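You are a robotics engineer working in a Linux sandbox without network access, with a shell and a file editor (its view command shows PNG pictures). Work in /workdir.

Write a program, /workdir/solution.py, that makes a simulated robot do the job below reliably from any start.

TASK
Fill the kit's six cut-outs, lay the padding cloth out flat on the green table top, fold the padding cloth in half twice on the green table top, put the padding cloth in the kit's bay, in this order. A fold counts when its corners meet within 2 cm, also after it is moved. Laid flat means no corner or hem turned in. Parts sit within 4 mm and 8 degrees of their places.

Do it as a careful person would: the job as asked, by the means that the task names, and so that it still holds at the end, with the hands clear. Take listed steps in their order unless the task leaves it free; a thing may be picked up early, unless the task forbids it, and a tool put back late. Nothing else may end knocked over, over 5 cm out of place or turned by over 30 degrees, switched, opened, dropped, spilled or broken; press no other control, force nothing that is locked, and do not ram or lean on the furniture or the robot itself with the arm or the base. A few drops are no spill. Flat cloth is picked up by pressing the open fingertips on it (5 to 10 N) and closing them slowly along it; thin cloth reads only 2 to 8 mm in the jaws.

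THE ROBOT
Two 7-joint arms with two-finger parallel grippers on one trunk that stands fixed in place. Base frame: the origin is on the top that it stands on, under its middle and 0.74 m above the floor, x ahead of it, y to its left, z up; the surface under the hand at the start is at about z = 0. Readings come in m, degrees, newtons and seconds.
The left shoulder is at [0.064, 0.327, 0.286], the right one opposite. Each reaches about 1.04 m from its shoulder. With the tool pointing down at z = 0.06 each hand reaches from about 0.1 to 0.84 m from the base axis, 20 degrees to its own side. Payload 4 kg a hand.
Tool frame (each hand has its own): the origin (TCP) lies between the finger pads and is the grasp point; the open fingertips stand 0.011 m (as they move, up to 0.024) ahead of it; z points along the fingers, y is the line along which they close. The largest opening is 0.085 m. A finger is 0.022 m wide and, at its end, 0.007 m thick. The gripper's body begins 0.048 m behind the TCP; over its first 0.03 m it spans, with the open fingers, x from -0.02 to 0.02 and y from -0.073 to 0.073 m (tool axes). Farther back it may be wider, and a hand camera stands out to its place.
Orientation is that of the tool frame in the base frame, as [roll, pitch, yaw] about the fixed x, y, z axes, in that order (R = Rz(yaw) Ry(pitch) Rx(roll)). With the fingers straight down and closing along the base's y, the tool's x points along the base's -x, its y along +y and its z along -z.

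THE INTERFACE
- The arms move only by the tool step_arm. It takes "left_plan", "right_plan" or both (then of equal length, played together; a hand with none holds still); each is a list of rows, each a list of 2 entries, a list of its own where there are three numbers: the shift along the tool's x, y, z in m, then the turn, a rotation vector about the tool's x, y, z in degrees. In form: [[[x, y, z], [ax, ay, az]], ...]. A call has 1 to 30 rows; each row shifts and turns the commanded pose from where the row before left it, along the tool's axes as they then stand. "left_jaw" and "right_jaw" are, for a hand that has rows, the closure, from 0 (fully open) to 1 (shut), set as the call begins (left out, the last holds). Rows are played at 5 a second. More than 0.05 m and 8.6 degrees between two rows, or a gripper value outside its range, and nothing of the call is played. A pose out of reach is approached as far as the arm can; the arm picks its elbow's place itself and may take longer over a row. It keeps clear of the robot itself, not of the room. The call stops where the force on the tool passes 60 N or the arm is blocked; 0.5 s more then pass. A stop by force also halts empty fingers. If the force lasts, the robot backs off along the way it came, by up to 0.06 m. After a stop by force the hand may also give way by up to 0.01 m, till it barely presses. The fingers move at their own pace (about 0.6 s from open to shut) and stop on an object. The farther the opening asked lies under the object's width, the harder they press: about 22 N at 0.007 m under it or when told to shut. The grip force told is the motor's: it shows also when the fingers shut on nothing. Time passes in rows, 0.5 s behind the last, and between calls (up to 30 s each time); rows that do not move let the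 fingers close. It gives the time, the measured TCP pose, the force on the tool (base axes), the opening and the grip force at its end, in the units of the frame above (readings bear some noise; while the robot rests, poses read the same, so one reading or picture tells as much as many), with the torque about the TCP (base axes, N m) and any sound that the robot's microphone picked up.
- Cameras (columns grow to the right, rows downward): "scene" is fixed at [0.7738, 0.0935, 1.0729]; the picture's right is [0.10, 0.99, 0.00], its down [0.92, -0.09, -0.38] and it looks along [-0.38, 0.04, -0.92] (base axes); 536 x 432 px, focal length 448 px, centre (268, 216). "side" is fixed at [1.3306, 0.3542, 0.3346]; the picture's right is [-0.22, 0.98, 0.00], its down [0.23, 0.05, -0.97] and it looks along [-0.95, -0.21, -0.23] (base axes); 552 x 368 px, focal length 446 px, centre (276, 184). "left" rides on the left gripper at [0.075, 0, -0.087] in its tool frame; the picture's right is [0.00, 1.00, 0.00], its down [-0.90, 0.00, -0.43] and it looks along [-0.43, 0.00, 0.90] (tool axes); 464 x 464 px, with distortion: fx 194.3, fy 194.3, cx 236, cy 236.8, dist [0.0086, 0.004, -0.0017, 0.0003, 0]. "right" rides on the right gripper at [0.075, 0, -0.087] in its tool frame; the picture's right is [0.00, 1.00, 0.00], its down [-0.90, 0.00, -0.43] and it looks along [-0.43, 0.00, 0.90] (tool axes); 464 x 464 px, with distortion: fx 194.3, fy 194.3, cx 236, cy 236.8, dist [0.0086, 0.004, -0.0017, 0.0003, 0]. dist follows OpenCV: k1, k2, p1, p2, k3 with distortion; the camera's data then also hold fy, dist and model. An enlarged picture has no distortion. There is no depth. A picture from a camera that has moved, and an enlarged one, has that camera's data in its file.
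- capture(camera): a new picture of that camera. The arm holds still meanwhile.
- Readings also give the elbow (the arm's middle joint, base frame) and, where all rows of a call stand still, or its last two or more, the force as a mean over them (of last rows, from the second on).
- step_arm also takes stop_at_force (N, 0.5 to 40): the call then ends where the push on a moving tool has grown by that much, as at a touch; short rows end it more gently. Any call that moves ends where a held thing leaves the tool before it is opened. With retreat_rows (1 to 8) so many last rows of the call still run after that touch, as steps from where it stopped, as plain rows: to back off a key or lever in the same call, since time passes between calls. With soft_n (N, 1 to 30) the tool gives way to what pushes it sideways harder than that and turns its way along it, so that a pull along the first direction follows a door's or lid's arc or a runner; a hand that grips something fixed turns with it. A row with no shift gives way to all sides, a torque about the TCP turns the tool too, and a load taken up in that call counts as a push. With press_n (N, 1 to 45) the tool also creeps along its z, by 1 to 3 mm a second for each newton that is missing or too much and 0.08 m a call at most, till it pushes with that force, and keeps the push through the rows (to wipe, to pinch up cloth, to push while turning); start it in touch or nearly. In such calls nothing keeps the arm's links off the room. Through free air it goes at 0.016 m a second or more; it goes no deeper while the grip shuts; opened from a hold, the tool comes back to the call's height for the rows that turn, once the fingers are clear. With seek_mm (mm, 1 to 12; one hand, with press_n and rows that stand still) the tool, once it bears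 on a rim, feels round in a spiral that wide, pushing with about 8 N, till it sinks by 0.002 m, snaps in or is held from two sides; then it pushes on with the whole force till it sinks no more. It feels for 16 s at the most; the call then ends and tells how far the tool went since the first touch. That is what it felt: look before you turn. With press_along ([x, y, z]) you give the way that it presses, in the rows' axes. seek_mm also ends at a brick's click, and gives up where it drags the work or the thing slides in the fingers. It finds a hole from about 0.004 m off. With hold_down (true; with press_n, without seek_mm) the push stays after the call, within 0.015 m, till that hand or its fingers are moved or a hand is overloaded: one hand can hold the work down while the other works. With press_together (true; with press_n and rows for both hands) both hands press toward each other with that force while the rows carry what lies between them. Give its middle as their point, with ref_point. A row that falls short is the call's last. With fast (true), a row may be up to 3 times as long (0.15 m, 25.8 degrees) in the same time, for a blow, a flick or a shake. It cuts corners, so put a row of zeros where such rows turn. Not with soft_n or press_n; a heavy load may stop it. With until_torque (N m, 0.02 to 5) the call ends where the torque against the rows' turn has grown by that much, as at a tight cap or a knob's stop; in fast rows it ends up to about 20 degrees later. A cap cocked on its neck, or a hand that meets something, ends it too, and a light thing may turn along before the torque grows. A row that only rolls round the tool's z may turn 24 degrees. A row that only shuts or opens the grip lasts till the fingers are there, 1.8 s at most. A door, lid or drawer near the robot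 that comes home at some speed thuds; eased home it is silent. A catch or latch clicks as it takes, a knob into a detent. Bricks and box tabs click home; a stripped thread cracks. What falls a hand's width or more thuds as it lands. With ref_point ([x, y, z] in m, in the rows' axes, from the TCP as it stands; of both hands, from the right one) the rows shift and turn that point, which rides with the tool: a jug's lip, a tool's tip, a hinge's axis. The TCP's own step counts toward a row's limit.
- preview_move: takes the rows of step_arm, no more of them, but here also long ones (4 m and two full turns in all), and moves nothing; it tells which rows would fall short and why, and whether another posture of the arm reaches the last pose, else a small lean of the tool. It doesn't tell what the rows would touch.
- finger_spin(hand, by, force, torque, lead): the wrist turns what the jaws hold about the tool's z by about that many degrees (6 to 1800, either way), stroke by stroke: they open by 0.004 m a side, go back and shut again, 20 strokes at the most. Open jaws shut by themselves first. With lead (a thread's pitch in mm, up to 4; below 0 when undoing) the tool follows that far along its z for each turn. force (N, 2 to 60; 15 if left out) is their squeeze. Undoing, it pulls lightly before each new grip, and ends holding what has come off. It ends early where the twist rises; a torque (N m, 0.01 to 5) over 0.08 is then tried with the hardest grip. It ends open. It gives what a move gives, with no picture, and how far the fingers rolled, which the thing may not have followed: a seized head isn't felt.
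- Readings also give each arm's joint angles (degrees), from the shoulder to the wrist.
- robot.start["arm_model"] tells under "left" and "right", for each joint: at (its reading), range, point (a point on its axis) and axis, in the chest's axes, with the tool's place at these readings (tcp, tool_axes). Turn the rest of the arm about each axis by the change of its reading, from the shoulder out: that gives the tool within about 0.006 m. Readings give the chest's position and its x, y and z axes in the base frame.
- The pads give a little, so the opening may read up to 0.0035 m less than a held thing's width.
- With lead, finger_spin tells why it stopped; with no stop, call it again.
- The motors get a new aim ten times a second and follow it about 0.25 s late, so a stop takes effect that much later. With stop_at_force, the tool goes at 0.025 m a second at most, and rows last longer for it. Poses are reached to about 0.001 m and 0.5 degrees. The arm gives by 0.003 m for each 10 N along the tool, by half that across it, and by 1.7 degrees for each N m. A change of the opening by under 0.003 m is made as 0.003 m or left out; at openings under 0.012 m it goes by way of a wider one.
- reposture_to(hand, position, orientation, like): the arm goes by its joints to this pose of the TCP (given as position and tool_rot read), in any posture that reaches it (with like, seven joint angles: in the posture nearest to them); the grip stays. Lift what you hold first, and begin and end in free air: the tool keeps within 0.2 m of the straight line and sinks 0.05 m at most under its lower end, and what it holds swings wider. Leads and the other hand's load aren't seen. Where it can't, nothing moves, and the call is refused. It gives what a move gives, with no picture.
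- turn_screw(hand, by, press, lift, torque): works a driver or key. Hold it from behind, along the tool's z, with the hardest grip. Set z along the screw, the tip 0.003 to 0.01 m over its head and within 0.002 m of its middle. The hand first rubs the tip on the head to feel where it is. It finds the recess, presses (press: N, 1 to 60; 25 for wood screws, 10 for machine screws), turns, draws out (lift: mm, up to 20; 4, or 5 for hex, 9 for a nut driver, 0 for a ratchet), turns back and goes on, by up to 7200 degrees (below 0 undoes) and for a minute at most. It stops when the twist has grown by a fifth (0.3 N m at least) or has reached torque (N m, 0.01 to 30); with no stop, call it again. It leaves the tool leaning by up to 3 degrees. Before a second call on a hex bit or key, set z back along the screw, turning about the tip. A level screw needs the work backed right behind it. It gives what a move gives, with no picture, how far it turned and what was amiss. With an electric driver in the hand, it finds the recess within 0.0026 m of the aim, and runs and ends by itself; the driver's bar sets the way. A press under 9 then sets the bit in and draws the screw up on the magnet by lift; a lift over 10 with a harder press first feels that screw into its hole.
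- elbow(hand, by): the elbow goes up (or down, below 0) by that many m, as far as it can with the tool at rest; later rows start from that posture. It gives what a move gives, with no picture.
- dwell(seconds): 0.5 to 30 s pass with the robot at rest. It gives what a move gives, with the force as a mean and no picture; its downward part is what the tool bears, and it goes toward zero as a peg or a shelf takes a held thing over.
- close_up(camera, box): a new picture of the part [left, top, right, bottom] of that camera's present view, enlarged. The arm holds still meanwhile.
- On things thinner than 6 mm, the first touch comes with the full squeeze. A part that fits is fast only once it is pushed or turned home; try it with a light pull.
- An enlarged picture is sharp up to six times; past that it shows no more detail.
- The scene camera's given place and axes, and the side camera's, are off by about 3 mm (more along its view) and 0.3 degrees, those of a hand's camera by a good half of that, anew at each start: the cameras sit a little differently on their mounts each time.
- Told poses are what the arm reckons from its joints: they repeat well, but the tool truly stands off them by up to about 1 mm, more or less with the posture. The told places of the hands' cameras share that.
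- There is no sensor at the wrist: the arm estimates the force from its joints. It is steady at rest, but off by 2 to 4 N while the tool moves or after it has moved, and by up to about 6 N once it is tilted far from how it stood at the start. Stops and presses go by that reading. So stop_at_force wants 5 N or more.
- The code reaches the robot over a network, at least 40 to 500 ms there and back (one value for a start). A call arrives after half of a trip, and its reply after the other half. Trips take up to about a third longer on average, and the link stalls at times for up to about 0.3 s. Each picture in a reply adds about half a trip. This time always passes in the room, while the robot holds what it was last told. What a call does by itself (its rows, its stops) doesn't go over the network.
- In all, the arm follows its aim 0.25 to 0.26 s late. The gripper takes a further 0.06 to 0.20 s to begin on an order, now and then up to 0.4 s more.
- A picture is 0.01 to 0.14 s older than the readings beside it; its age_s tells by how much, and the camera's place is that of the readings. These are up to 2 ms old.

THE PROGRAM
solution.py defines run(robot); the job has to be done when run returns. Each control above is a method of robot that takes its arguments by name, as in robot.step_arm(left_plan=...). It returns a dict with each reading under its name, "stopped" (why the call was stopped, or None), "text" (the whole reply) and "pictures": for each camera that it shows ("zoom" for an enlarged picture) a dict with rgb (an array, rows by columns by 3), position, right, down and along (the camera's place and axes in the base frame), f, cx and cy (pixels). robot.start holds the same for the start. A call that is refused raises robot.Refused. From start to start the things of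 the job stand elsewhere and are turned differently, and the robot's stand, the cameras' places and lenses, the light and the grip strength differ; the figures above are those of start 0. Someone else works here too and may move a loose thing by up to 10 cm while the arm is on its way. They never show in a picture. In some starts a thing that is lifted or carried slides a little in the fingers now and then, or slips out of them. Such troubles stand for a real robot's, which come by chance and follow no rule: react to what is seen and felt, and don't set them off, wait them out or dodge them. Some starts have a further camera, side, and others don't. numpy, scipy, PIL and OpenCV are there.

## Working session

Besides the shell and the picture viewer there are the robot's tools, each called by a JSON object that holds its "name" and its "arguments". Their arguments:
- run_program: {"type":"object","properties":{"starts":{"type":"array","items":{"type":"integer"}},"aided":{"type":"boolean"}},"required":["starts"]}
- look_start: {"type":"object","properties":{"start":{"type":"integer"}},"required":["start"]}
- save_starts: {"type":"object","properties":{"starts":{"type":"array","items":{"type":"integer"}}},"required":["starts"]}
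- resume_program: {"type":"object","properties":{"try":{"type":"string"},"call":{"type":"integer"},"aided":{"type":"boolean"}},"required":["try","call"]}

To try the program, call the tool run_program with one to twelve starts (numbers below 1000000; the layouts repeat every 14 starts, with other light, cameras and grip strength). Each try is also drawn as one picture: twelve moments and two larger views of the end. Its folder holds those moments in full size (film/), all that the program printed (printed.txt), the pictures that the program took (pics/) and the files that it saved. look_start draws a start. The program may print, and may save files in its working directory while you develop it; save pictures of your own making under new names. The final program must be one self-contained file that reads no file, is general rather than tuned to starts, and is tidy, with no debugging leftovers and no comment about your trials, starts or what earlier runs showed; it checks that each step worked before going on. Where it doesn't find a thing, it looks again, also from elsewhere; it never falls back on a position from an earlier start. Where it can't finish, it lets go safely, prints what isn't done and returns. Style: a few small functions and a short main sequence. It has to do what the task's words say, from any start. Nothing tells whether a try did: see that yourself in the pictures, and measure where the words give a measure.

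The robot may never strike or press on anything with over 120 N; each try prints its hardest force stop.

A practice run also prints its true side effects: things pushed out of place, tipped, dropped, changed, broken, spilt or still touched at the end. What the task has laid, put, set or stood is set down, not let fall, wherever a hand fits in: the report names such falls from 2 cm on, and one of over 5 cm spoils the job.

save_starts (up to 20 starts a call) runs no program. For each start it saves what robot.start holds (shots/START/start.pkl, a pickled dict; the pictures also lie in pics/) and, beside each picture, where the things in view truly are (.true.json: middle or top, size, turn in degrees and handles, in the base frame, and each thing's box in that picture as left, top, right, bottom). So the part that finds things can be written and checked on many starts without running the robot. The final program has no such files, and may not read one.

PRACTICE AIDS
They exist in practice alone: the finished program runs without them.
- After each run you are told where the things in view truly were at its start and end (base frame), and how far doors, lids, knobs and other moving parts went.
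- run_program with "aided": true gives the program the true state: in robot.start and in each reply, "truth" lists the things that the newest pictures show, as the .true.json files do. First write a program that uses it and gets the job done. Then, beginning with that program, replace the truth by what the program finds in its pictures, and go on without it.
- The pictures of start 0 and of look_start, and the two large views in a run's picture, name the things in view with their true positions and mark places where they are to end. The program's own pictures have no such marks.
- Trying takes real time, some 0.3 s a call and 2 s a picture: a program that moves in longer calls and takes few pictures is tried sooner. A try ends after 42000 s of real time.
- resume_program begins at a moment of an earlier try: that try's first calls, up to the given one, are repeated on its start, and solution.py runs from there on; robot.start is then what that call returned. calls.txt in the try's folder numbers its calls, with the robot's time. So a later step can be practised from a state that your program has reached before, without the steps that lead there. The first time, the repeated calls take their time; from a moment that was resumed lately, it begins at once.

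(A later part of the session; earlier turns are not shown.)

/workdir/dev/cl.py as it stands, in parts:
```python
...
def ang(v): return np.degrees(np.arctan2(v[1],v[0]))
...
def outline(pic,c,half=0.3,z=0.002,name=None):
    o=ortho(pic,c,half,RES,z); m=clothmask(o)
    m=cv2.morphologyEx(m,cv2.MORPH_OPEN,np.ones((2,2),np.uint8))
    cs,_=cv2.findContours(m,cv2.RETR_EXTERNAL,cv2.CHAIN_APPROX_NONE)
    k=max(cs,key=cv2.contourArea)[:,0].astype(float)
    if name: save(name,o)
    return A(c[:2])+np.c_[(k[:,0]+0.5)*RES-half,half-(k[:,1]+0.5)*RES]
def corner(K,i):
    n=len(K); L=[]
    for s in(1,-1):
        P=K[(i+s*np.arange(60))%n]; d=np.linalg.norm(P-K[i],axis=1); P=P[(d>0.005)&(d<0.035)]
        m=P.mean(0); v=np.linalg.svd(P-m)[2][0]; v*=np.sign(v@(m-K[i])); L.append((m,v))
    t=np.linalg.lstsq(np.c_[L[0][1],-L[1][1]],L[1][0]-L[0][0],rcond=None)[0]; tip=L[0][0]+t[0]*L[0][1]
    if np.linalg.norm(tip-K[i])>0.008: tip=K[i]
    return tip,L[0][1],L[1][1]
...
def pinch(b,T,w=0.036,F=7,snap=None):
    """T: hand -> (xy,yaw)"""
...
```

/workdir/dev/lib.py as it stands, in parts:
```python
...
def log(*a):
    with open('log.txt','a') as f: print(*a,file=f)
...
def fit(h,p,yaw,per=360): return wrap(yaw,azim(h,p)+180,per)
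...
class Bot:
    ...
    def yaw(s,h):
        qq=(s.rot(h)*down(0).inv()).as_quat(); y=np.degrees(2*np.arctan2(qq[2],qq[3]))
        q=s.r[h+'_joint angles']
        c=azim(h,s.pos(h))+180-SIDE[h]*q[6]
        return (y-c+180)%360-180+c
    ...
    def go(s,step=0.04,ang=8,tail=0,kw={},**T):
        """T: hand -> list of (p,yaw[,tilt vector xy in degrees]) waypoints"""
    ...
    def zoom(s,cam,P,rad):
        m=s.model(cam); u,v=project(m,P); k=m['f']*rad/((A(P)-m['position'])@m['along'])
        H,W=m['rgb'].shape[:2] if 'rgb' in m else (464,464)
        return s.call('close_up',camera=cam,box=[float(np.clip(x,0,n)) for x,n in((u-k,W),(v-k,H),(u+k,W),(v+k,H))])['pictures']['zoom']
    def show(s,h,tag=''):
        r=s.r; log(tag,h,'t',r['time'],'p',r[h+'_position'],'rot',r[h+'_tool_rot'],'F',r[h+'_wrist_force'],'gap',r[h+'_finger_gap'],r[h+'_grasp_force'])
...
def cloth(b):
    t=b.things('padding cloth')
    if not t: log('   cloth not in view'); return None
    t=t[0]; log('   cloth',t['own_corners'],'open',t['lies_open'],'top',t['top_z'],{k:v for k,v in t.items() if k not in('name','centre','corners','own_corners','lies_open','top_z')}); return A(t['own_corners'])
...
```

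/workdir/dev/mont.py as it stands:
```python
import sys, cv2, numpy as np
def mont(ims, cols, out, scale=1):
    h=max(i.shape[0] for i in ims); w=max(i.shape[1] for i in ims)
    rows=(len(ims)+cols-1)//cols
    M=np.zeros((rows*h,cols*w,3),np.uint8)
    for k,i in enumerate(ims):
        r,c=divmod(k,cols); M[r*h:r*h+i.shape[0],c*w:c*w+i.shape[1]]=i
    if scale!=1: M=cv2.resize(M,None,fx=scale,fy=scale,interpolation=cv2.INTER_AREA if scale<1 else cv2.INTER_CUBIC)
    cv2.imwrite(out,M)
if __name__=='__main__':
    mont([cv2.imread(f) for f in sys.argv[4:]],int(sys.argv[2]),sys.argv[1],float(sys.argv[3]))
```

View /workdir/dev/m1.png

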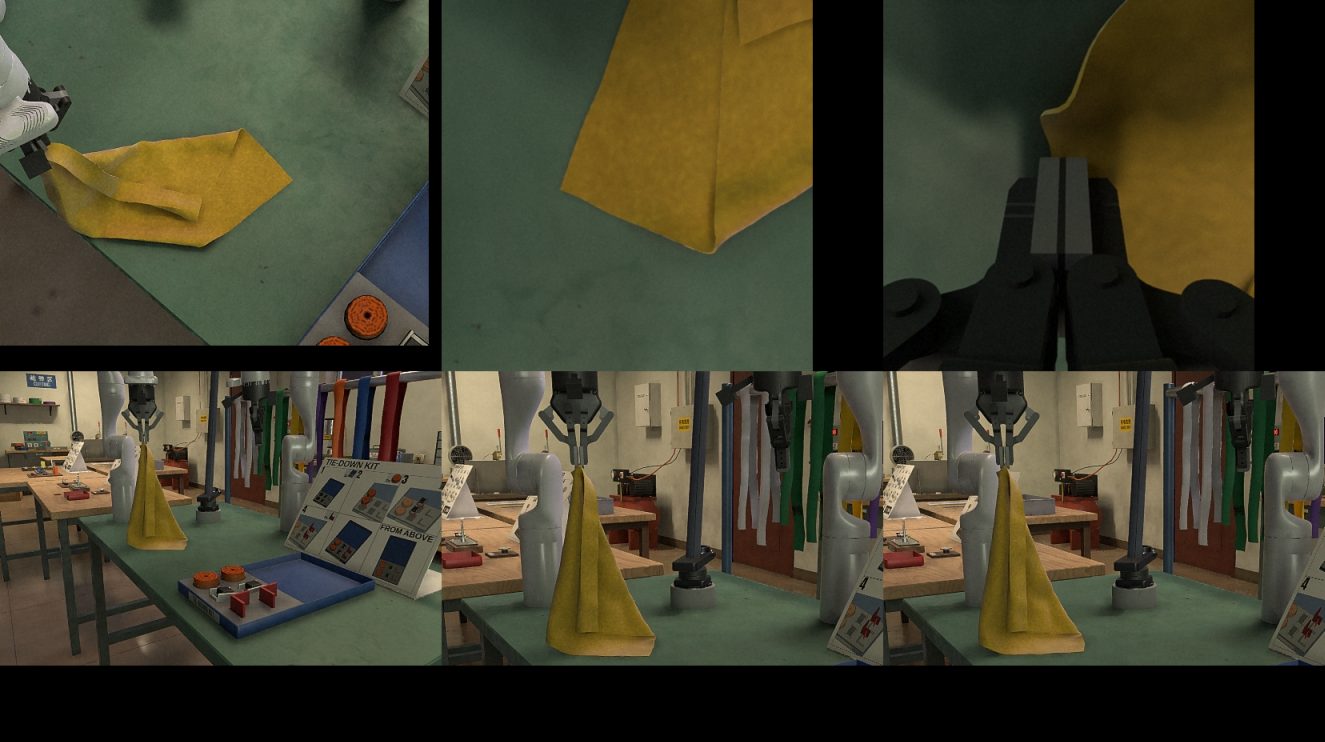

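```bash
cd /workdir && ls && ls dev && cat dev/lib.py
```

```text
dev
pics
runs
shots
solution.py
start0
__pycache__
aided_parts.py
cl.py
last.sh
lib.py
m1.png
m2.png
mont.py
t1.py
t2.py
zm.sh
import numpy as np, cv2, time, pickle, json, glob, os
from scipy.spatial.transform import Rotation as Rot, Slerp
A=np.array
def log(*a):
    with open('log.txt','a') as f: print(*a,file=f)
def down(yaw,pitch=0,roll=0):
    return Rot.from_euler('xyz',[180,0,180+yaw],degrees=True)*Rot.from_euler('yx',[pitch,roll],degrees=True)
def unit(deg): return A([np.cos(np.radians(deg)),np.sin(np.radians(deg))])
def project(pic,P):
    d=np.asarray(P,float)-pic['position']
    z=d@pic['along']; x=d@pic['right']/z; y=d@pic['down']/z
    if 'dist' in pic:
        k1,k2,p1,p2,k3=pic['dist']; r=x*x+y*y; s=1+r*(k1+r*(k2+r*k3))
        x,y=x*s+2*p1*x*y+p2*(r+2*x*x), y*s+p1*(r+2*y*y)+2*p2*x*y
    return np.stack([pic['cx']+pic['f']*x,pic['cy']+pic.get('fy',pic['f'])*y],-1)
def ortho(pic,c,half,res,z=0,yaw=0):
    """image columns along unit(yaw), rows along -unit(yaw+90)"""
    hx,hy=(half,half) if np.isscalar(half) else half
    a,b=np.meshgrid(np.arange(-hx,hx,res)+res/2,-(np.arange(-hy,hy,res)+res/2))
    xy=A(c[:2])+a[...,None]*unit(yaw)+b[...,None]*unit(yaw+90)
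    uv=project(pic,np.dstack([xy,np.full(a.shape,z)])).astype(np.float32)
    return cv2.remap(pic['rgb'],uv[...,0],uv[...,1],cv2.INTER_LINEAR)
def loadpic(f):
    p=json.load(open(f[:-4]+'.json')); p={k:(A(v) if isinstance(v,list) else v) for k,v in p.items()}
    p['rgb']=cv2.imread(f)[...,::-1].copy(); return p
def save(f,rgb): cv2.imwrite(f,rgb[...,::-1] if rgb.ndim==3 else rgb)
SIDE={'left':1,'right':-1}
def wrap(a,c=0,per=360): return (a-c+per/2)%per-per/2+c
def azim(h,p): return np.degrees(np.arctan2(p[1]-0.33*SIDE[h],p[0]-0.06))
def fit(h,p,yaw,per=360): return wrap(yaw,azim(h,p)+180,per)
def lean(h,p):
    d=A(p[:2])-[0.062,0.33*SIDE[h]]; r=np.linalg.norm(d)
    for phi in sorted(range(-50,51),key=abs):
        rw=r-0.31*np.sin(np.radians(phi)); dz=p[2]+0.31*np.cos(np.radians(phi))-0.286; D=np.hypot(rw,dz)
        if not 0.262<D<0.715: continue
        up=np.degrees(np.arctan2(rw,dz)-np.arccos((0.421**2+D*D-0.315**2)/(2*0.421*D)))
        bend=np.degrees(np.arccos((D*D-0.421**2-0.315**2)/(2*0.421*0.315)))
        if up>0 and 180-up-bend-phi<110: break
    return A([d[1],-d[0],0])/r*phi
class Bot:
    def __init__(s,robot):
        s.robot=robot; s.r=robot.start; s.truth=robot.start.get('truth'); s.cmd={}; s.cams=dict(robot.start.get('pictures',{}))
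    def pos(s,h): return A(s.r[h+'_position'])
    def rot(s,h): return Rot.from_euler('xyz',s.r[h+'_tool_rot'],degrees=True)
    def yaw(s,h):
        qq=(s.rot(h)*down(0).inv()).as_quat(); y=np.degrees(2*np.arctan2(qq[2],qq[3]))
        q=s.r[h+'_joint angles']
        c=azim(h,s.pos(h))+180-SIDE[h]*q[6]
        return (y-c+180)%360-180+c
    def posture(s,h,p,yaw):
        a=azim(h,p); like=[-SIDE[h]*a,30,0,90,0,70,SIDE[h]*(a+180-yaw)]
        r=s.call('reposture_to',hand=h,position=list(map(float,p)),orientation=[180,0,float(wrap(180+yaw))],like=list(map(float,like)))
        s.cmd[h]=(A(p,float),down(yaw),yaw); return r
    def home(s):
        H={'right':([0.4,-0.35,0.4],180),'left':([0.42,0.3,0.4],180)}
        s.go(**H)
        for h in H: s.posture(h,*H[h])
    def aim(s,h): return s.cmd.get(h) or (s.pos(h),s.rot(h),s.yaw(h))
    def call(s,name,**k):
        r=getattr(s.robot,name)(**k)
        if 'left_position' in r: s.r=r
        if 'truth' in r: s.truth=r['truth']
        if r['stopped']: log('   stopped:',r['stopped'][:110])
        return r
    def go(s,step=0.04,ang=8,tail=0,kw={},**T):
        """T: hand -> list of (p,yaw[,tilt vector xy in degrees]) waypoints"""
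        T={h:(w if isinstance(w,list) else [w]) for h,w in T.items()}
        cur={h:s.aim(h) for h in T}
        plans={h:[] for h in T}
        for i in range(len(next(iter(T.values())))):
            seg={}
            for h in T:
                p,R,y=cur[h][:3]; w=T[h][i]; p1=A(w[0],float); y1=w[1] if len(w)>1 and w[1] is not None else y
                t0=(R*down(y).inv()).as_rotvec(degrees=True)
                t1=A([-w[2][1],w[2][0],0.]) if len(w)>2 else lean(h,p1)
                seg[h]=(p,p1,y,y1,t0,t1)
            m=max(max(1,int(np.ceil(max(np.linalg.norm(p1-p)/step,np.hypot(y1-y,np.linalg.norm(t1-t0))/ang)))) for p,p1,y,y1,t0,t1 in seg.values())
            for h,(p,p1,y,y1,t0,t1) in seg.items():
                R=cur[h][1]
                for k in range(1,m+1):
                    Rn=Rot.from_rotvec(t0+(t1-t0)*k/m,degrees=True)*down(y+(y1-y)*k/m)
                    plans[h].append([R.inv().apply((p1-p)/m).tolist(),np.degrees((R.inv()*Rn).as_rotvec()).tolist()]); R=Rn
                cur[h]=(p1,R,y1)
        for h in T: plans[h]+=[[[0,0,0],[0,0,0]]]*tail
        N=len(plans[h])
        for a in range(0,N,30):
            r=s.call('step_arm',**{h+'_plan':plans[h][a:a+30] for h in T},**kw)
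            if r['stopped']: break
        for h in T:
            e=np.linalg.norm(s.pos(h)-cur[h][0])
            if e>0.006 and not r['stopped']: log('   short',h,round(e,3),cur[h][0],s.r[h+'_joint angles'],r['text'][:200] if e>0.012 else '')
            s.cmd[h]=None if r['stopped'] or e>0.012 or 'press_n' in kw else cur[h]
        return r
    def jaw(s,n=4,kw={},**J):
        k={}
        for h,v in J.items(): k[h+'_plan']=[[[0,0,0],[0,0,0]]]*n; k[h+'_jaw']=v
        if 'press_n' in kw:
            for h in J: s.cmd[h]=None
        return s.call('step_arm',**k,**kw)
    def cap(s,cam):
        p=s.call('capture',camera=cam)['pictures'][cam]; s.cams[cam]=p; return p
    def model(s,cam):
        if cam in('left','right'):
            R=s.rot(cam)
            return dict(position=s.pos(cam)+R.apply([0.075,0,-0.087]),right=R.apply([0,1,0]),down=R.apply([-0.9026,0,-0.4305]),along=R.apply([-0.4305,0,0.9026]),f=194.3,cx=236,cy=236.8)
        if cam not in s.cams: s.cap(cam)
        return s.cams[cam]
    def zoom(s,cam,P,rad):
        m=s.model(cam); u,v=project(m,P); k=m['f']*rad/((A(P)-m['position'])@m['along'])
        H,W=m['rgb'].shape[:2] if 'rgb' in m else (464,464)
        return s.call('close_up',camera=cam,box=[float(np.clip(x,0,n)) for x,n in((u-k,W),(v-k,H),(u+k,W),(v+k,H))])['pictures']['zoom']
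    def show(s,h,tag=''):
        r=s.r; log(tag,h,'t',r['time'],'p',r[h+'_position'],'rot',r[h+'_tool_rot'],'F',r[h+'_wrist_force'],'gap',r[h+'_finger_gap'],r[h+'_grasp_force'])
    def things(s,name): return [t for t in s.truth if t['name']==name]
def cloth(b):
    t=b.things('padding cloth')
    if not t: log('   cloth not in view'); return None
    t=t[0]; log('   cloth',t['own_corners'],'open',t['lies_open'],'top',t['top_z'],{k:v for k,v in t.items() if k not in('name','centre','corners','own_corners','lies_open','top_z')}); return A(t['own_corners'])
def tipz(gap): return np.interp(gap,[0,0.02,0.043,0.055,0.07,0.085],[0.0235,0.0233,0.022,0.020,0.0165,0.0105])
```

```bash
cd /workdir && cat dev/cl.py && cat dev/aided_parts.py && cat solution.py && cat dev/last.sh dev/zm.sh
```

```text
from lib import *
RES=0.001
def ang(v): return np.degrees(np.arctan2(v[1],v[0]))
def nrm(v): return v/np.linalg.norm(v)
def clothmask(rgb):
    c=cv2.GaussianBlur(rgb.astype(np.float32),(0,0),0.8); R,G,B=c[...,0],c[...,1],c[...,2]; S=R+G+B+10
    return ((R>G*1.0)&((R-B)/S>0.17)&((G-B)/S>0.085)&(G>0.55*R)).astype(np.uint8)
def outline(pic,c,half=0.3,z=0.002,name=None):
    o=ortho(pic,c,half,RES,z); m=clothmask(o)
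    m=cv2.morphologyEx(m,cv2.MORPH_OPEN,np.ones((2,2),np.uint8))
    cs,_=cv2.findContours(m,cv2.RETR_EXTERNAL,cv2.CHAIN_APPROX_NONE)
    k=max(cs,key=cv2.contourArea)[:,0].astype(float)
    if name: save(name,o)
    return A(c[:2])+np.c_[(k[:,0]+0.5)*RES-half,half-(k[:,1]+0.5)*RES]
def corner(K,i):
    n=len(K); L=[]
    for s in(1,-1):
        P=K[(i+s*np.arange(60))%n]; d=np.linalg.norm(P-K[i],axis=1); P=P[(d>0.005)&(d<0.035)]
        m=P.mean(0); v=np.linalg.svd(P-m)[2][0]; v*=np.sign(v@(m-K[i])); L.append((m,v))
    t=np.linalg.lstsq(np.c_[L[0][1],-L[1][1]],L[1][0]-L[0][0],rcond=None)[0]; tip=L[0][0]+t[0]*L[0][1]
    if np.linalg.norm(tip-K[i])>0.008: tip=K[i]
    return tip,L[0][1],L[1][1]
def look(b,h,c,z,yaw,rad,name=None):
    yaw=fit(h,c,yaw); p=A(c[:2])+0.06*unit(yaw)
    b.go(**{h:([*p,z],yaw)})
    return outline(b.zoom(h,[*c[:2],0],rad),c,rad,name=name)
def pinch(b,T,w=0.036,F=7,snap=None):
    """T: hand -> (xy,yaw)"""
    j=1-w/0.085; J={h+'_jaw':j for h in T}
    b.go(**{h:([*p,0.07],y) for h,(p,y) in T.items()},kw=J)
    b.go(**{h:([*p,0.028],y) for h,(p,y) in T.items()},step=0.02)
    b.jaw(**{h:j for h in T},n=6,kw=dict(press_n=F))
    for h in T: b.show(h,'press')
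    if snap: snap()
    b.jaw(**{h:1 for h in T},n=4,kw=dict(press_n=F))
    for h in T: b.show(h,'shut')
    if snap: snap()
def hem(h,tip,hd,k,inset=0.016,off=0.0,prefer=None):
    p=tip+hd*inset+k*off
    return p,fit(h,p,ang(hd),180) if prefer is None else wrap(ang(hd),prefer,180)
def near(K,p): return int(np.argmin(np.linalg.norm(K-A(p[:2]),axis=1)))
def sharp(K,p,r=0.012):
    n=len(K); I=[i for i in range(n) if np.linalg.norm(K[i]-A(p[:2]))<r]
    return max(I,key=lambda i:np.linalg.norm(K[i]-(K[(i+12)%n]+K[i-12])/2))
from lib import *
def parts(b):
    tr=b.things('kit tray')[0]; ty=tr['yaw']; tc=A(tr['centre'][:2])
    th={n:b.things(n) for n in('lashing coil','small cam buckle','edge guard')}
    b.home()
    for n,u,w,zt in(('lashing coil',-0.0663,0.055,0.009),('small cam buckle',0.0065,0.034,0.008),('edge guard',0.075,0.005,0.014)):
        for t,v in zip(th[n],(-0.0718,-0.1405)):
            c=A(t['centre'][:2]); y=t['yaw']; s=tc+u*unit(ty)+v*unit(ty+90)
            if n=='lashing coil': y=ty
            off=A([-0.0175,0.005]) if n=='edge guard' else A([0,0])
            g=c+off[0]*unit(y)+off[1]*unit(y+90); s=s+off[0]*unit(ty)+off[1]*unit(ty+90)
            opts=[(fit('left',g,y+k),fit('left',s,ty+k)) for k in(90,270)]
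            y0,y1=min(opts,key=lambda o:max(abs(o[0]-azim('left',g)-180),abs(o[1]-azim('left',s)-180)))
            tip=0.0235 if w<0.01 else 0.0228 if w<0.04 else 0.02
            op=1-min(w+0.024,0.085)/0.085
            b.go(left=[([*g,0.1],y0),([*g,0.07],y0)],tail=2,kw=dict(left_jaw=op))
            b.go(left=([*g,zt+tip],y0),step=0.015,tail=1)
            b.jaw(left=1); b.show('left','grip')
            b.go(left=[([*g,0.09],y0),([*s,0.09],y1),([*s,zt+tip+0.03],y1)],tail=2)
            b.go(left=([*s,zt+tip+0.015],y1),step=0.003,kw=dict(stop_at_force=7)); b.show('left','in')
            b.jaw(left=1-(w+0.012)/0.085)
            b.go(left=([*s,0.11],y1))
    b.go(left=([0.45,0.3,0.35],180))
import sys; sys.path.insert(0,'/workdir/dev')
from cl import *
def run(robot):
    b=Bot(robot); t=time.time()
    b.go(left=([0.5,0.5,0.35],180))
    b.go(right=[([0.37,0.0,0.3],None),([0.37,0.15,0.46],None),([0.37,0.27,0.46],None)],step=0.04,tail=2); cloth(b)
    b.go(right=[([0.37,0.15,0.36],None),([0.37,-0.05,0.31],None),([0.37,-0.18,0.18],None)],step=0.03); C=cloth(b)
    b.zoom('scene',[0.37,0.03,0.0],0.25)
    K=look(b,'left',[0.37,0.1],0.2,150,0.12,'k1.png'); C=cloth(b)
    tip,d1,d2=corner(K,np.argmax(K[:,1])); log(tip,ang(d1),ang(d2))
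    u=nrm(d1+d2); p=tip+0.028*u; y=fit('left',p,ang(u)+90,180)
    pinch(b,{'left':(p,y)},w=0.026)
    b.zoom('left',[*p,0],0.05)
    b.go(left=([*p,0.2],None),right=([0.37,-0.18,0.2],None),step=0.03)
    b.go(left=([0.3,0.23,0.33],fit('left',p,90,180)),right=([0.3,-0.12,0.33],None),step=0.03,tail=2); cloth(b)
    b.zoom('side',[0.3,0.03,0.22],0.25)
    b.show('left');b.show('right')
    b.go(left=([0.3,0.26,0.33],None),right=([0.3,-0.15,0.33],None),step=0.004,kw=dict(stop_at_force=5))
    b.show('left');b.show('right')
    b.zoom('side',[0.3,0.03,0.22],0.25); cloth(b)
    log(time.time()-t,b.r['time'])
#!/bin/bash
d=$(ls -d /workdir/runs/* | tail -1); echo $d; cat $d/log.txt | cut -c1-220; tail -1 $d/calls.txt; date
#!/bin/bash
# montage of the last run's own pictures
d=${RUN:-$(ls -d /workdir/runs/* | tail -1)}; cd $d/pics
f=$(ls *.png | grep -v '^000_' | tail -${3:-99}); echo $f
python3 /workdir/dev/mont.py /workdir/dev/m1.png ${1:-4} ${2:-0.7} $f
```

```bash
cd /workdir && ls runs && cat runs/015_start0/calls.txt | tail -40 | cut -c1-160; cat shots/0/*scene*.true.json 2>/dev/null | head -c 3000; ls shots/0 shots/0/pics; nproc; free -g
```

```text
002_start0
003_start0
004_start0
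005_start0
006_start0
008_start0
008_start2
008_start4
009_start0
010_start0
011_start0
012_start0
013_start0
014_start0
015_start0
81 195.8 s close_up
82 199.8 s step_arm
83 201.3 s step_arm
84 203.4 s step_arm
85 209.9 s step_arm
86 210.3 s close_up
87 210.9 s close_up
88 212.4 s step_arm
89 216.1 s step_arm
90 216.5 s capture
91 217.1 s close_up
92 221.5 s step_arm
93 221.9 s close_up
94 222.5 s capture
95 223.1 s capture
96 226.5 s step_arm
97 231.0 s step_arm
98 237.3 s step_arm
99 237.7 s capture
100 238.2 s close_up
101 241.5 s step_arm
102 241.9 s close_up
103 245.0 s step_arm
104 249.7 s step_arm
105 254.6 s step_arm
106 255.0 s capture
107 255.6 s close_up
108 259.7 s step_arm
109 260.1 s close_up
110 262.0 s step_arm
111 263.6 s step_arm
112 265.7 s step_arm
113 268.2 s step_arm
114 268.6 s close_up
115 271.6 s step_arm
116 275.1 s step_arm
117 275.5 s capture
118 276.1 s close_up
119 278.8 s step_arm
120 279.2 s close_up
shots/0:
pics
start.pkl

shots/0/pics:
000_left.json
000_left.png
000_left.true.json
000_right.json
000_right.png
000_right.true.json
000_scene.json
000_scene.png
000_scene.true.json
000_side.json
000_side.png
000_side.true.json
2
               total        used        free      shared  buff/cache   available
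Mem:               3           0           3           0           0           3
Swap:              0           0           0
```

View /workdir/start0/pics/000_scene.png

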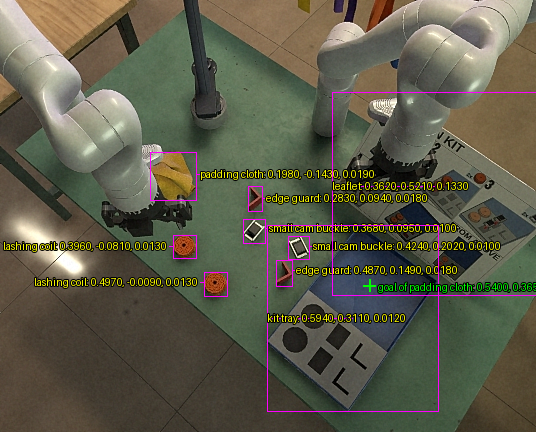

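```bash
cd /workdir && python3 -c "
import json
d=json.load(open('shots/0/pics/000_scene.true.json'))
for t in (d if isinstance(d,list) else d.values()): print(t)
" | cut -c1-700; cat runs/015_start0/log.txt | cut -c1-250; ls runs/015_start0 runs/015_start0/pics
```

```text
0.0
[{'name': 'lashing coil', 'centre': [0.396, -0.081, 0.013], 'size': [0.055, 0.055, 0.025], 'yaw': -134.0, 'tilt': 0, 'foot_top_z': [0.0, 0.025], 'box': [173, 235, 196, 258]}, {'name': 'small cam buckle', 'centre': [0.424, 0.202, 0.01], 'size': [0.034, 0.048, 0.02], 'yaw': -72.0, 'tilt': 0, 'foot_top_z': [0.0, 0.02], 'box': [288, 236, 309, 259]}, {'name': 'edge guard', 'centre': [0.487, 0.149, 0.018], 'size': [0.04, 0.04, 0.035], 'yaw': -156.0, 'tilt': 0, 'foot_top_z': [0.0, 0.035], 'box': [276, 260, 292, 286]}, {'name': 'lashing coil', 'centre': [0.497, -0.009, 0.013], 'size': [0.055, 0.055, 0.025], 'yaw': 40.0, 'tilt': 0, 'foot_top_z': [0.0, 0.025], 'box': [204, 272, 227, 296]}, {'name': 's
   cloth [[0.352, 0.267, 0.439], [0.425, 0.346, 0.177], [0.375, 0.262, 0.048], [0.375, 0.227, 0.199]] open 0.11 top 0.452 {}
   cloth [[0.347, -0.19, 0.164], [0.401, 0.009, 0.004], [0.389, 0.139, 0.001], [0.396, -0.105, 0.002]] open 0.4 top 0.164 {}
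   cloth [[0.348, -0.189, 0.164], [0.401, 0.009, 0.004], [0.389, 0.139, 0.001], [0.396, -0.105, 0.002]] open 0.4 top 0.164 {}
[0.39034712 0.13770577] -145.98293152585632 -53.64342058500916
press left t 265.7 p [0.3868, 0.1108, 0.0256] rot [-179.8, -0.2, -9.7] F [-0.9, 1.6, 8.1] gap 0.026 0.1
shut left t 268.2 p [0.3882, 0.1102, 0.0258] rot [-180.0, -0.3, -9.8] F [0.6, 0.4, 7.5] gap 0.0 13.4
   cloth [[0.278, -0.13, 0.314], [0.359, -0.074, 0.033], [0.374, 0.022, 0.001], [0.294, -0.149, 0.061]] open 0.2 top 0.314 {}
 left t 275.1 p [0.2996, 0.2287, 0.3266] rot [170.5, 3.8, -90.2] F [0.5, 0.6, 0.2] gap 0.0 14.2
 right t 275.1 p [0.3004, -0.1199, 0.3301] rot [-179.8, 0.0, 23.8] F [1.4, 0.7, -2.4] gap 0.0023 22.2
 left t 278.8 p [0.3001, 0.2588, 0.3271] rot [169.3, 3.3, -90.2] F [0.1, 0.6, 0.7] gap 0.0 13.6
 right t 278.8 p [0.3002, -0.1504, 0.3293] rot [179.7, 1.8, 23.8] F [1.1, -0.1, -1.3] gap 0.0023 21.7
   cloth [[0.278, -0.16, 0.315], [0.354, -0.096, 0.032], [0.354, 0.003, 0.001], [0.297, -0.177, 0.058]] open 0.2 top 0.315 {}
100.3100938796997 278.8
runs/015_start0:
calls.txt
film
film.png
k1.png
log.txt
pics
printed.txt
solution.py

runs/015_start0/pics:
139_zoom.json
139_zoom.png
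144_scene.json
144_scene.png
145_zoom.json
145_zoom.png
147_zoom.json
147_zoom.png
152_zoom.json
152_zoom.png
156_side.json
156_side.png
157_zoom.json
157_zoom.png
159_zoom.json
159_zoom.png
```

```bash
cd /workdir && python3 -c "
import json
d=json.load(open('shots/0/pics/000_scene.true.json'))
for t in d['things'] if 'things' in d else list(d.values())[1]: print(t)
" | cut -c1-900; bash dev/zm.sh 4 0.7
```

```text
{'name': 'lashing coil', 'centre': [0.396, -0.081, 0.013], 'size': [0.055, 0.055, 0.025], 'yaw': -134.0, 'tilt': 0, 'foot_top_z': [0.0, 0.025], 'box': [173, 235, 196, 258]}
{'name': 'small cam buckle', 'centre': [0.424, 0.202, 0.01], 'size': [0.034, 0.048, 0.02], 'yaw': -72.0, 'tilt': 0, 'foot_top_z': [0.0, 0.02], 'box': [288, 236, 309, 259]}
{'name': 'edge guard', 'centre': [0.487, 0.149, 0.018], 'size': [0.04, 0.04, 0.035], 'yaw': -156.0, 'tilt': 0, 'foot_top_z': [0.0, 0.035], 'box': [276, 260, 292, 286]}
{'name': 'lashing coil', 'centre': [0.497, -0.009, 0.013], 'size': [0.055, 0.055, 0.025], 'yaw': 40.0, 'tilt': 0, 'foot_top_z': [0.0, 0.025], 'box': [204, 272, 227, 296]}
{'name': 'small cam buckle', 'centre': [0.368, 0.095, 0.01], 'size': [0.034, 0.048, 0.02], 'yaw': 47.0, 'tilt': 0, 'foot_top_z': [0.0, 0.02], 'box': [243, 219, 265, 243]}
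{'name': 'edge guard', 'centre': [0.283, 0.094, 0.018], 'size': [0.04, 0.04, 0.035], 'yaw': -145.0, 'tilt': 0, 'foot_top_z': [0.0, 0.035], 'box': [248, 186, 262, 211]}
{'name': 'padding cloth', 'centre': [0.198, -0.143, 0.019], 'corners': [[0.233, -0.048, 0.013], [0.114, -0.092, 0.001], [0.172, -0.244, 0.007], [0.282, -0.114, 0.001]], 'top_z': 0.056, 'own_corners': [[0.172, -0.244, 0.007], [0.242, -0.173, 0.002], [0.282, -0.114, 0.001], [0.143, -0.093, 0.002]], 'lies_open': 0.21, 'box': [150, 152, 196, 200]}
{'name': 'green table top', 'top': [0.276, 0.163, 0.0], 'size': [1.26, 0.66], 'yaw': 45.0}
{'name': "kit's bay", 'top': [0.54, 0.365, 0.004], 'size': [0.216, 0.206], 'yaw': 45.0}
{'name': 'leaflet', 'centre': [0.362, 0.521, 0.133], 'size': [0.42, 0.193, 0.265], 'yaw': 42.0, 'tilt': 0, 'foot_top_z': [0.0, 0.265], 'box': [332, 92, 536, 295]}
{'name': 'kit tray', 'centre': [0.594, 0.311, 0.012], 'size': [0.23, 0.37, 0.024], 'yaw': 45.0, 'tilt': 0, 'foot_top_z': [0.0, 0.024], 'box': [267, 225, 438, 411]}
139_zoom.png 144_scene.png 145_zoom.png 147_zoom.png 152_zoom.png 156_side.png 157_zoom.png 159_zoom.png
```

View /workdir/dev/m1.png

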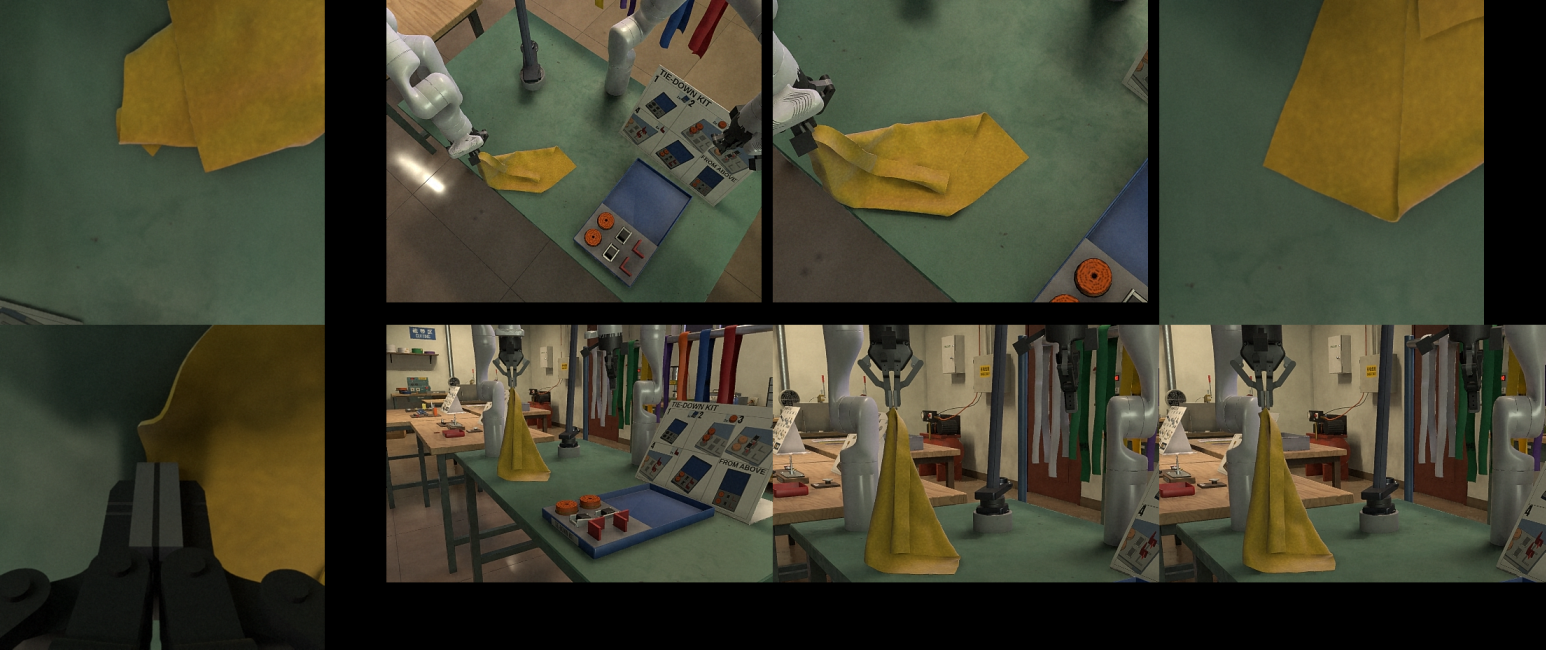

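```bash
cd /workdir && cat > solution.py <<'EOF'
import sys; sys.path.insert(0,'/workdir/dev')
from cl import *
def run(robot):
    b=Bot(robot); t=time.time()
    K=outline(robot.start['pictures']['zoom'],[0.37,0.1],0.12,name='k1.png')
    tip,d1,d2=corner(K,np.argmax(K[:,1])); log(tip,ang(d1),ang(d2))
    p=tip+0.065*d2+0.014*d1; y=fit('left',p,ang(d2)+90,180)
    pinch(b,{'left':(p,y)},w=0.04)
    b.zoom('left',[*p,0],0.05)
    b.go(left=([*p,0.2],None),right=([0.37,-0.18,0.2],None),step=0.03)
    b.show('left')
    yl=b.yaw('left'); yr=b.yaw('right')
    b.go(left=([0.22,0.17,0.33],None),right=([0.22,-0.15,0.33],None),step=0.03,tail=2); cloth(b)
    b.zoom('side',[0.25,0.03,0.22],0.25)
    b.show('left');b.show('right')
    b.go(left=[([0.3,0.17,0.25],None),([0.5,0.17,0.1],None)],right=[([0.3,-0.15,0.25],None),([0.5,-0.15,0.1],None)],step=0.03); cloth(b)
    b.zoom('scene',[0.37,0.03,0.0],0.25)
    b.zoom('side',[0.37,0.03,0.1],0.25)
    log(time.time()-t,b.r['time'])
EOF
```

```text
(no output)
```

{"name": "resume_program", "arguments": {"try": "015_start0", "call": 109, "aided": true}}

```text
start 0: the program ran to its end; ended at 286 s after 13 calls; force stops 0; side effects: lk cloth is still touched; picture: runs/016_start0/film.png
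truly, at the start (base frame, m): lashing coil middle [0.396, -0.081, 0.013], turned -134.0 degrees; small cam buckle middle [0.424, 0.202, 0.01], turned -72.0 degrees; edge guard middle [0.487, 0.149, 0.018], turned -156.0 degrees; lashing coil middle [0.497, -0.009, 0.013], turned 40.0 degrees; small cam buckle middle [0.368, 0.095, 0.01], turned 47.0 degrees; edge guard middle [0.283, 0.094, 0.018], turned -145.0 degrees; padding cloth middle [0.198, -0.143, 0.019], its own corners [[0.172, -0.244, 0.007], [0.242, -0.173, 0.002], [0.282, -0.114, 0.001], [0.143, -0.093, 0.002]], 21% lying open; green table top top [0.276, 0.163, 0.0], turned 45.0 degrees; kit's bay top [0.54, 0.365, 0.004], turned 45.0 degrees; leaflet middle [0.362, 0.521, 0.133], turned 42.0 degrees; kit tray middle [0.594, 0.311, 0.012], turned 45.0 degrees
truly, at the end (base frame, m): lashing coil middle [0.598, 0.214, 0.029], turned -129.0 degrees; small cam buckle middle [0.649, 0.265, 0.026], turned 45.0 degrees; edge guard middle [0.697, 0.313, 0.034], turned 45.0 degrees; lashing coil middle [0.646, 0.165, 0.029], turned 40.0 degrees; small cam buckle middle [0.699, 0.216, 0.03], turned 45.0 degrees; edge guard middle [0.745, 0.266, 0.034], turned 45.0 degrees; padding cloth middle [0.484, 0.033, 0.026], its own corners [[0.477, -0.16, 0.084], [0.518, 0.123, 0.033], [0.507, 0.188, 0.029], [0.393, 0.035, 0.001]], 31% lying open; green table top top [0.276, 0.163, 0.0], turned 45.0 degrees; kit's bay top [0.54, 0.365, 0.004], turned 45.0 degrees; kit tray middle [0.594, 0.311, 0.012], turned 45.0 degrees; leaflet middle [0.362, 0.521, 0.133], turned 42.0 degrees
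```

```bash
cd /workdir && bash dev/last.sh; bash dev/zm.sh 4 0.8
```

```text
/workdir/runs/016_start0
[0.39038604 0.13780893] -146.0779189577045 -53.72812766456583
press left t 266.6 p [0.4174, 0.0782, 0.0243] rot [179.9, -0.2, 36.2] F [-1.0, 1.5, 7.4] gap 0.0404 0.2
shut left t 273.1 p [0.4177, 0.0779, 0.0258] rot [179.9, 0.2, 36.1] F [-1.5, 1.0, 7.0] gap 0.0029 5.5
 left t 275.7 p [0.4164, 0.0768, 0.1972] rot [-180.0, -0.3, 36.1] F [-0.2, 0.5, -0.6] gap 0.0029 5.3
   cloth [[0.195, -0.162, 0.32], [0.232, 0.122, 0.271], [0.219, 0.197, 0.266], [0.237, 0.044, 0.125]] open 0.29 top 0.32 {}
 left t 279.6 p [0.218, 0.167, 0.3266] rot [-163.8, 2.0, 36.4] F [0.7, 1.3, -0.2] gap 0.0029 5.4
 right t 279.6 p [0.2197, -0.1504, 0.3301] rot [174.3, 11.7, 23.2] F [2.1, -0.8, -0.3] gap 0.0023 21.7
   cloth [[0.478, -0.16, 0.084], [0.519, 0.124, 0.033], [0.508, 0.188, 0.028], [0.393, 0.035, 0.001]] open 0.31 top 0.087 {}
83.50414156913757 284.4
122 285.9 s close_up
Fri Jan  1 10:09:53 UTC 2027
149_zoom.png 155_zoom.png 158_side.png 159_zoom.png 161_scene.png 162_zoom.png 163_zoom.png
```

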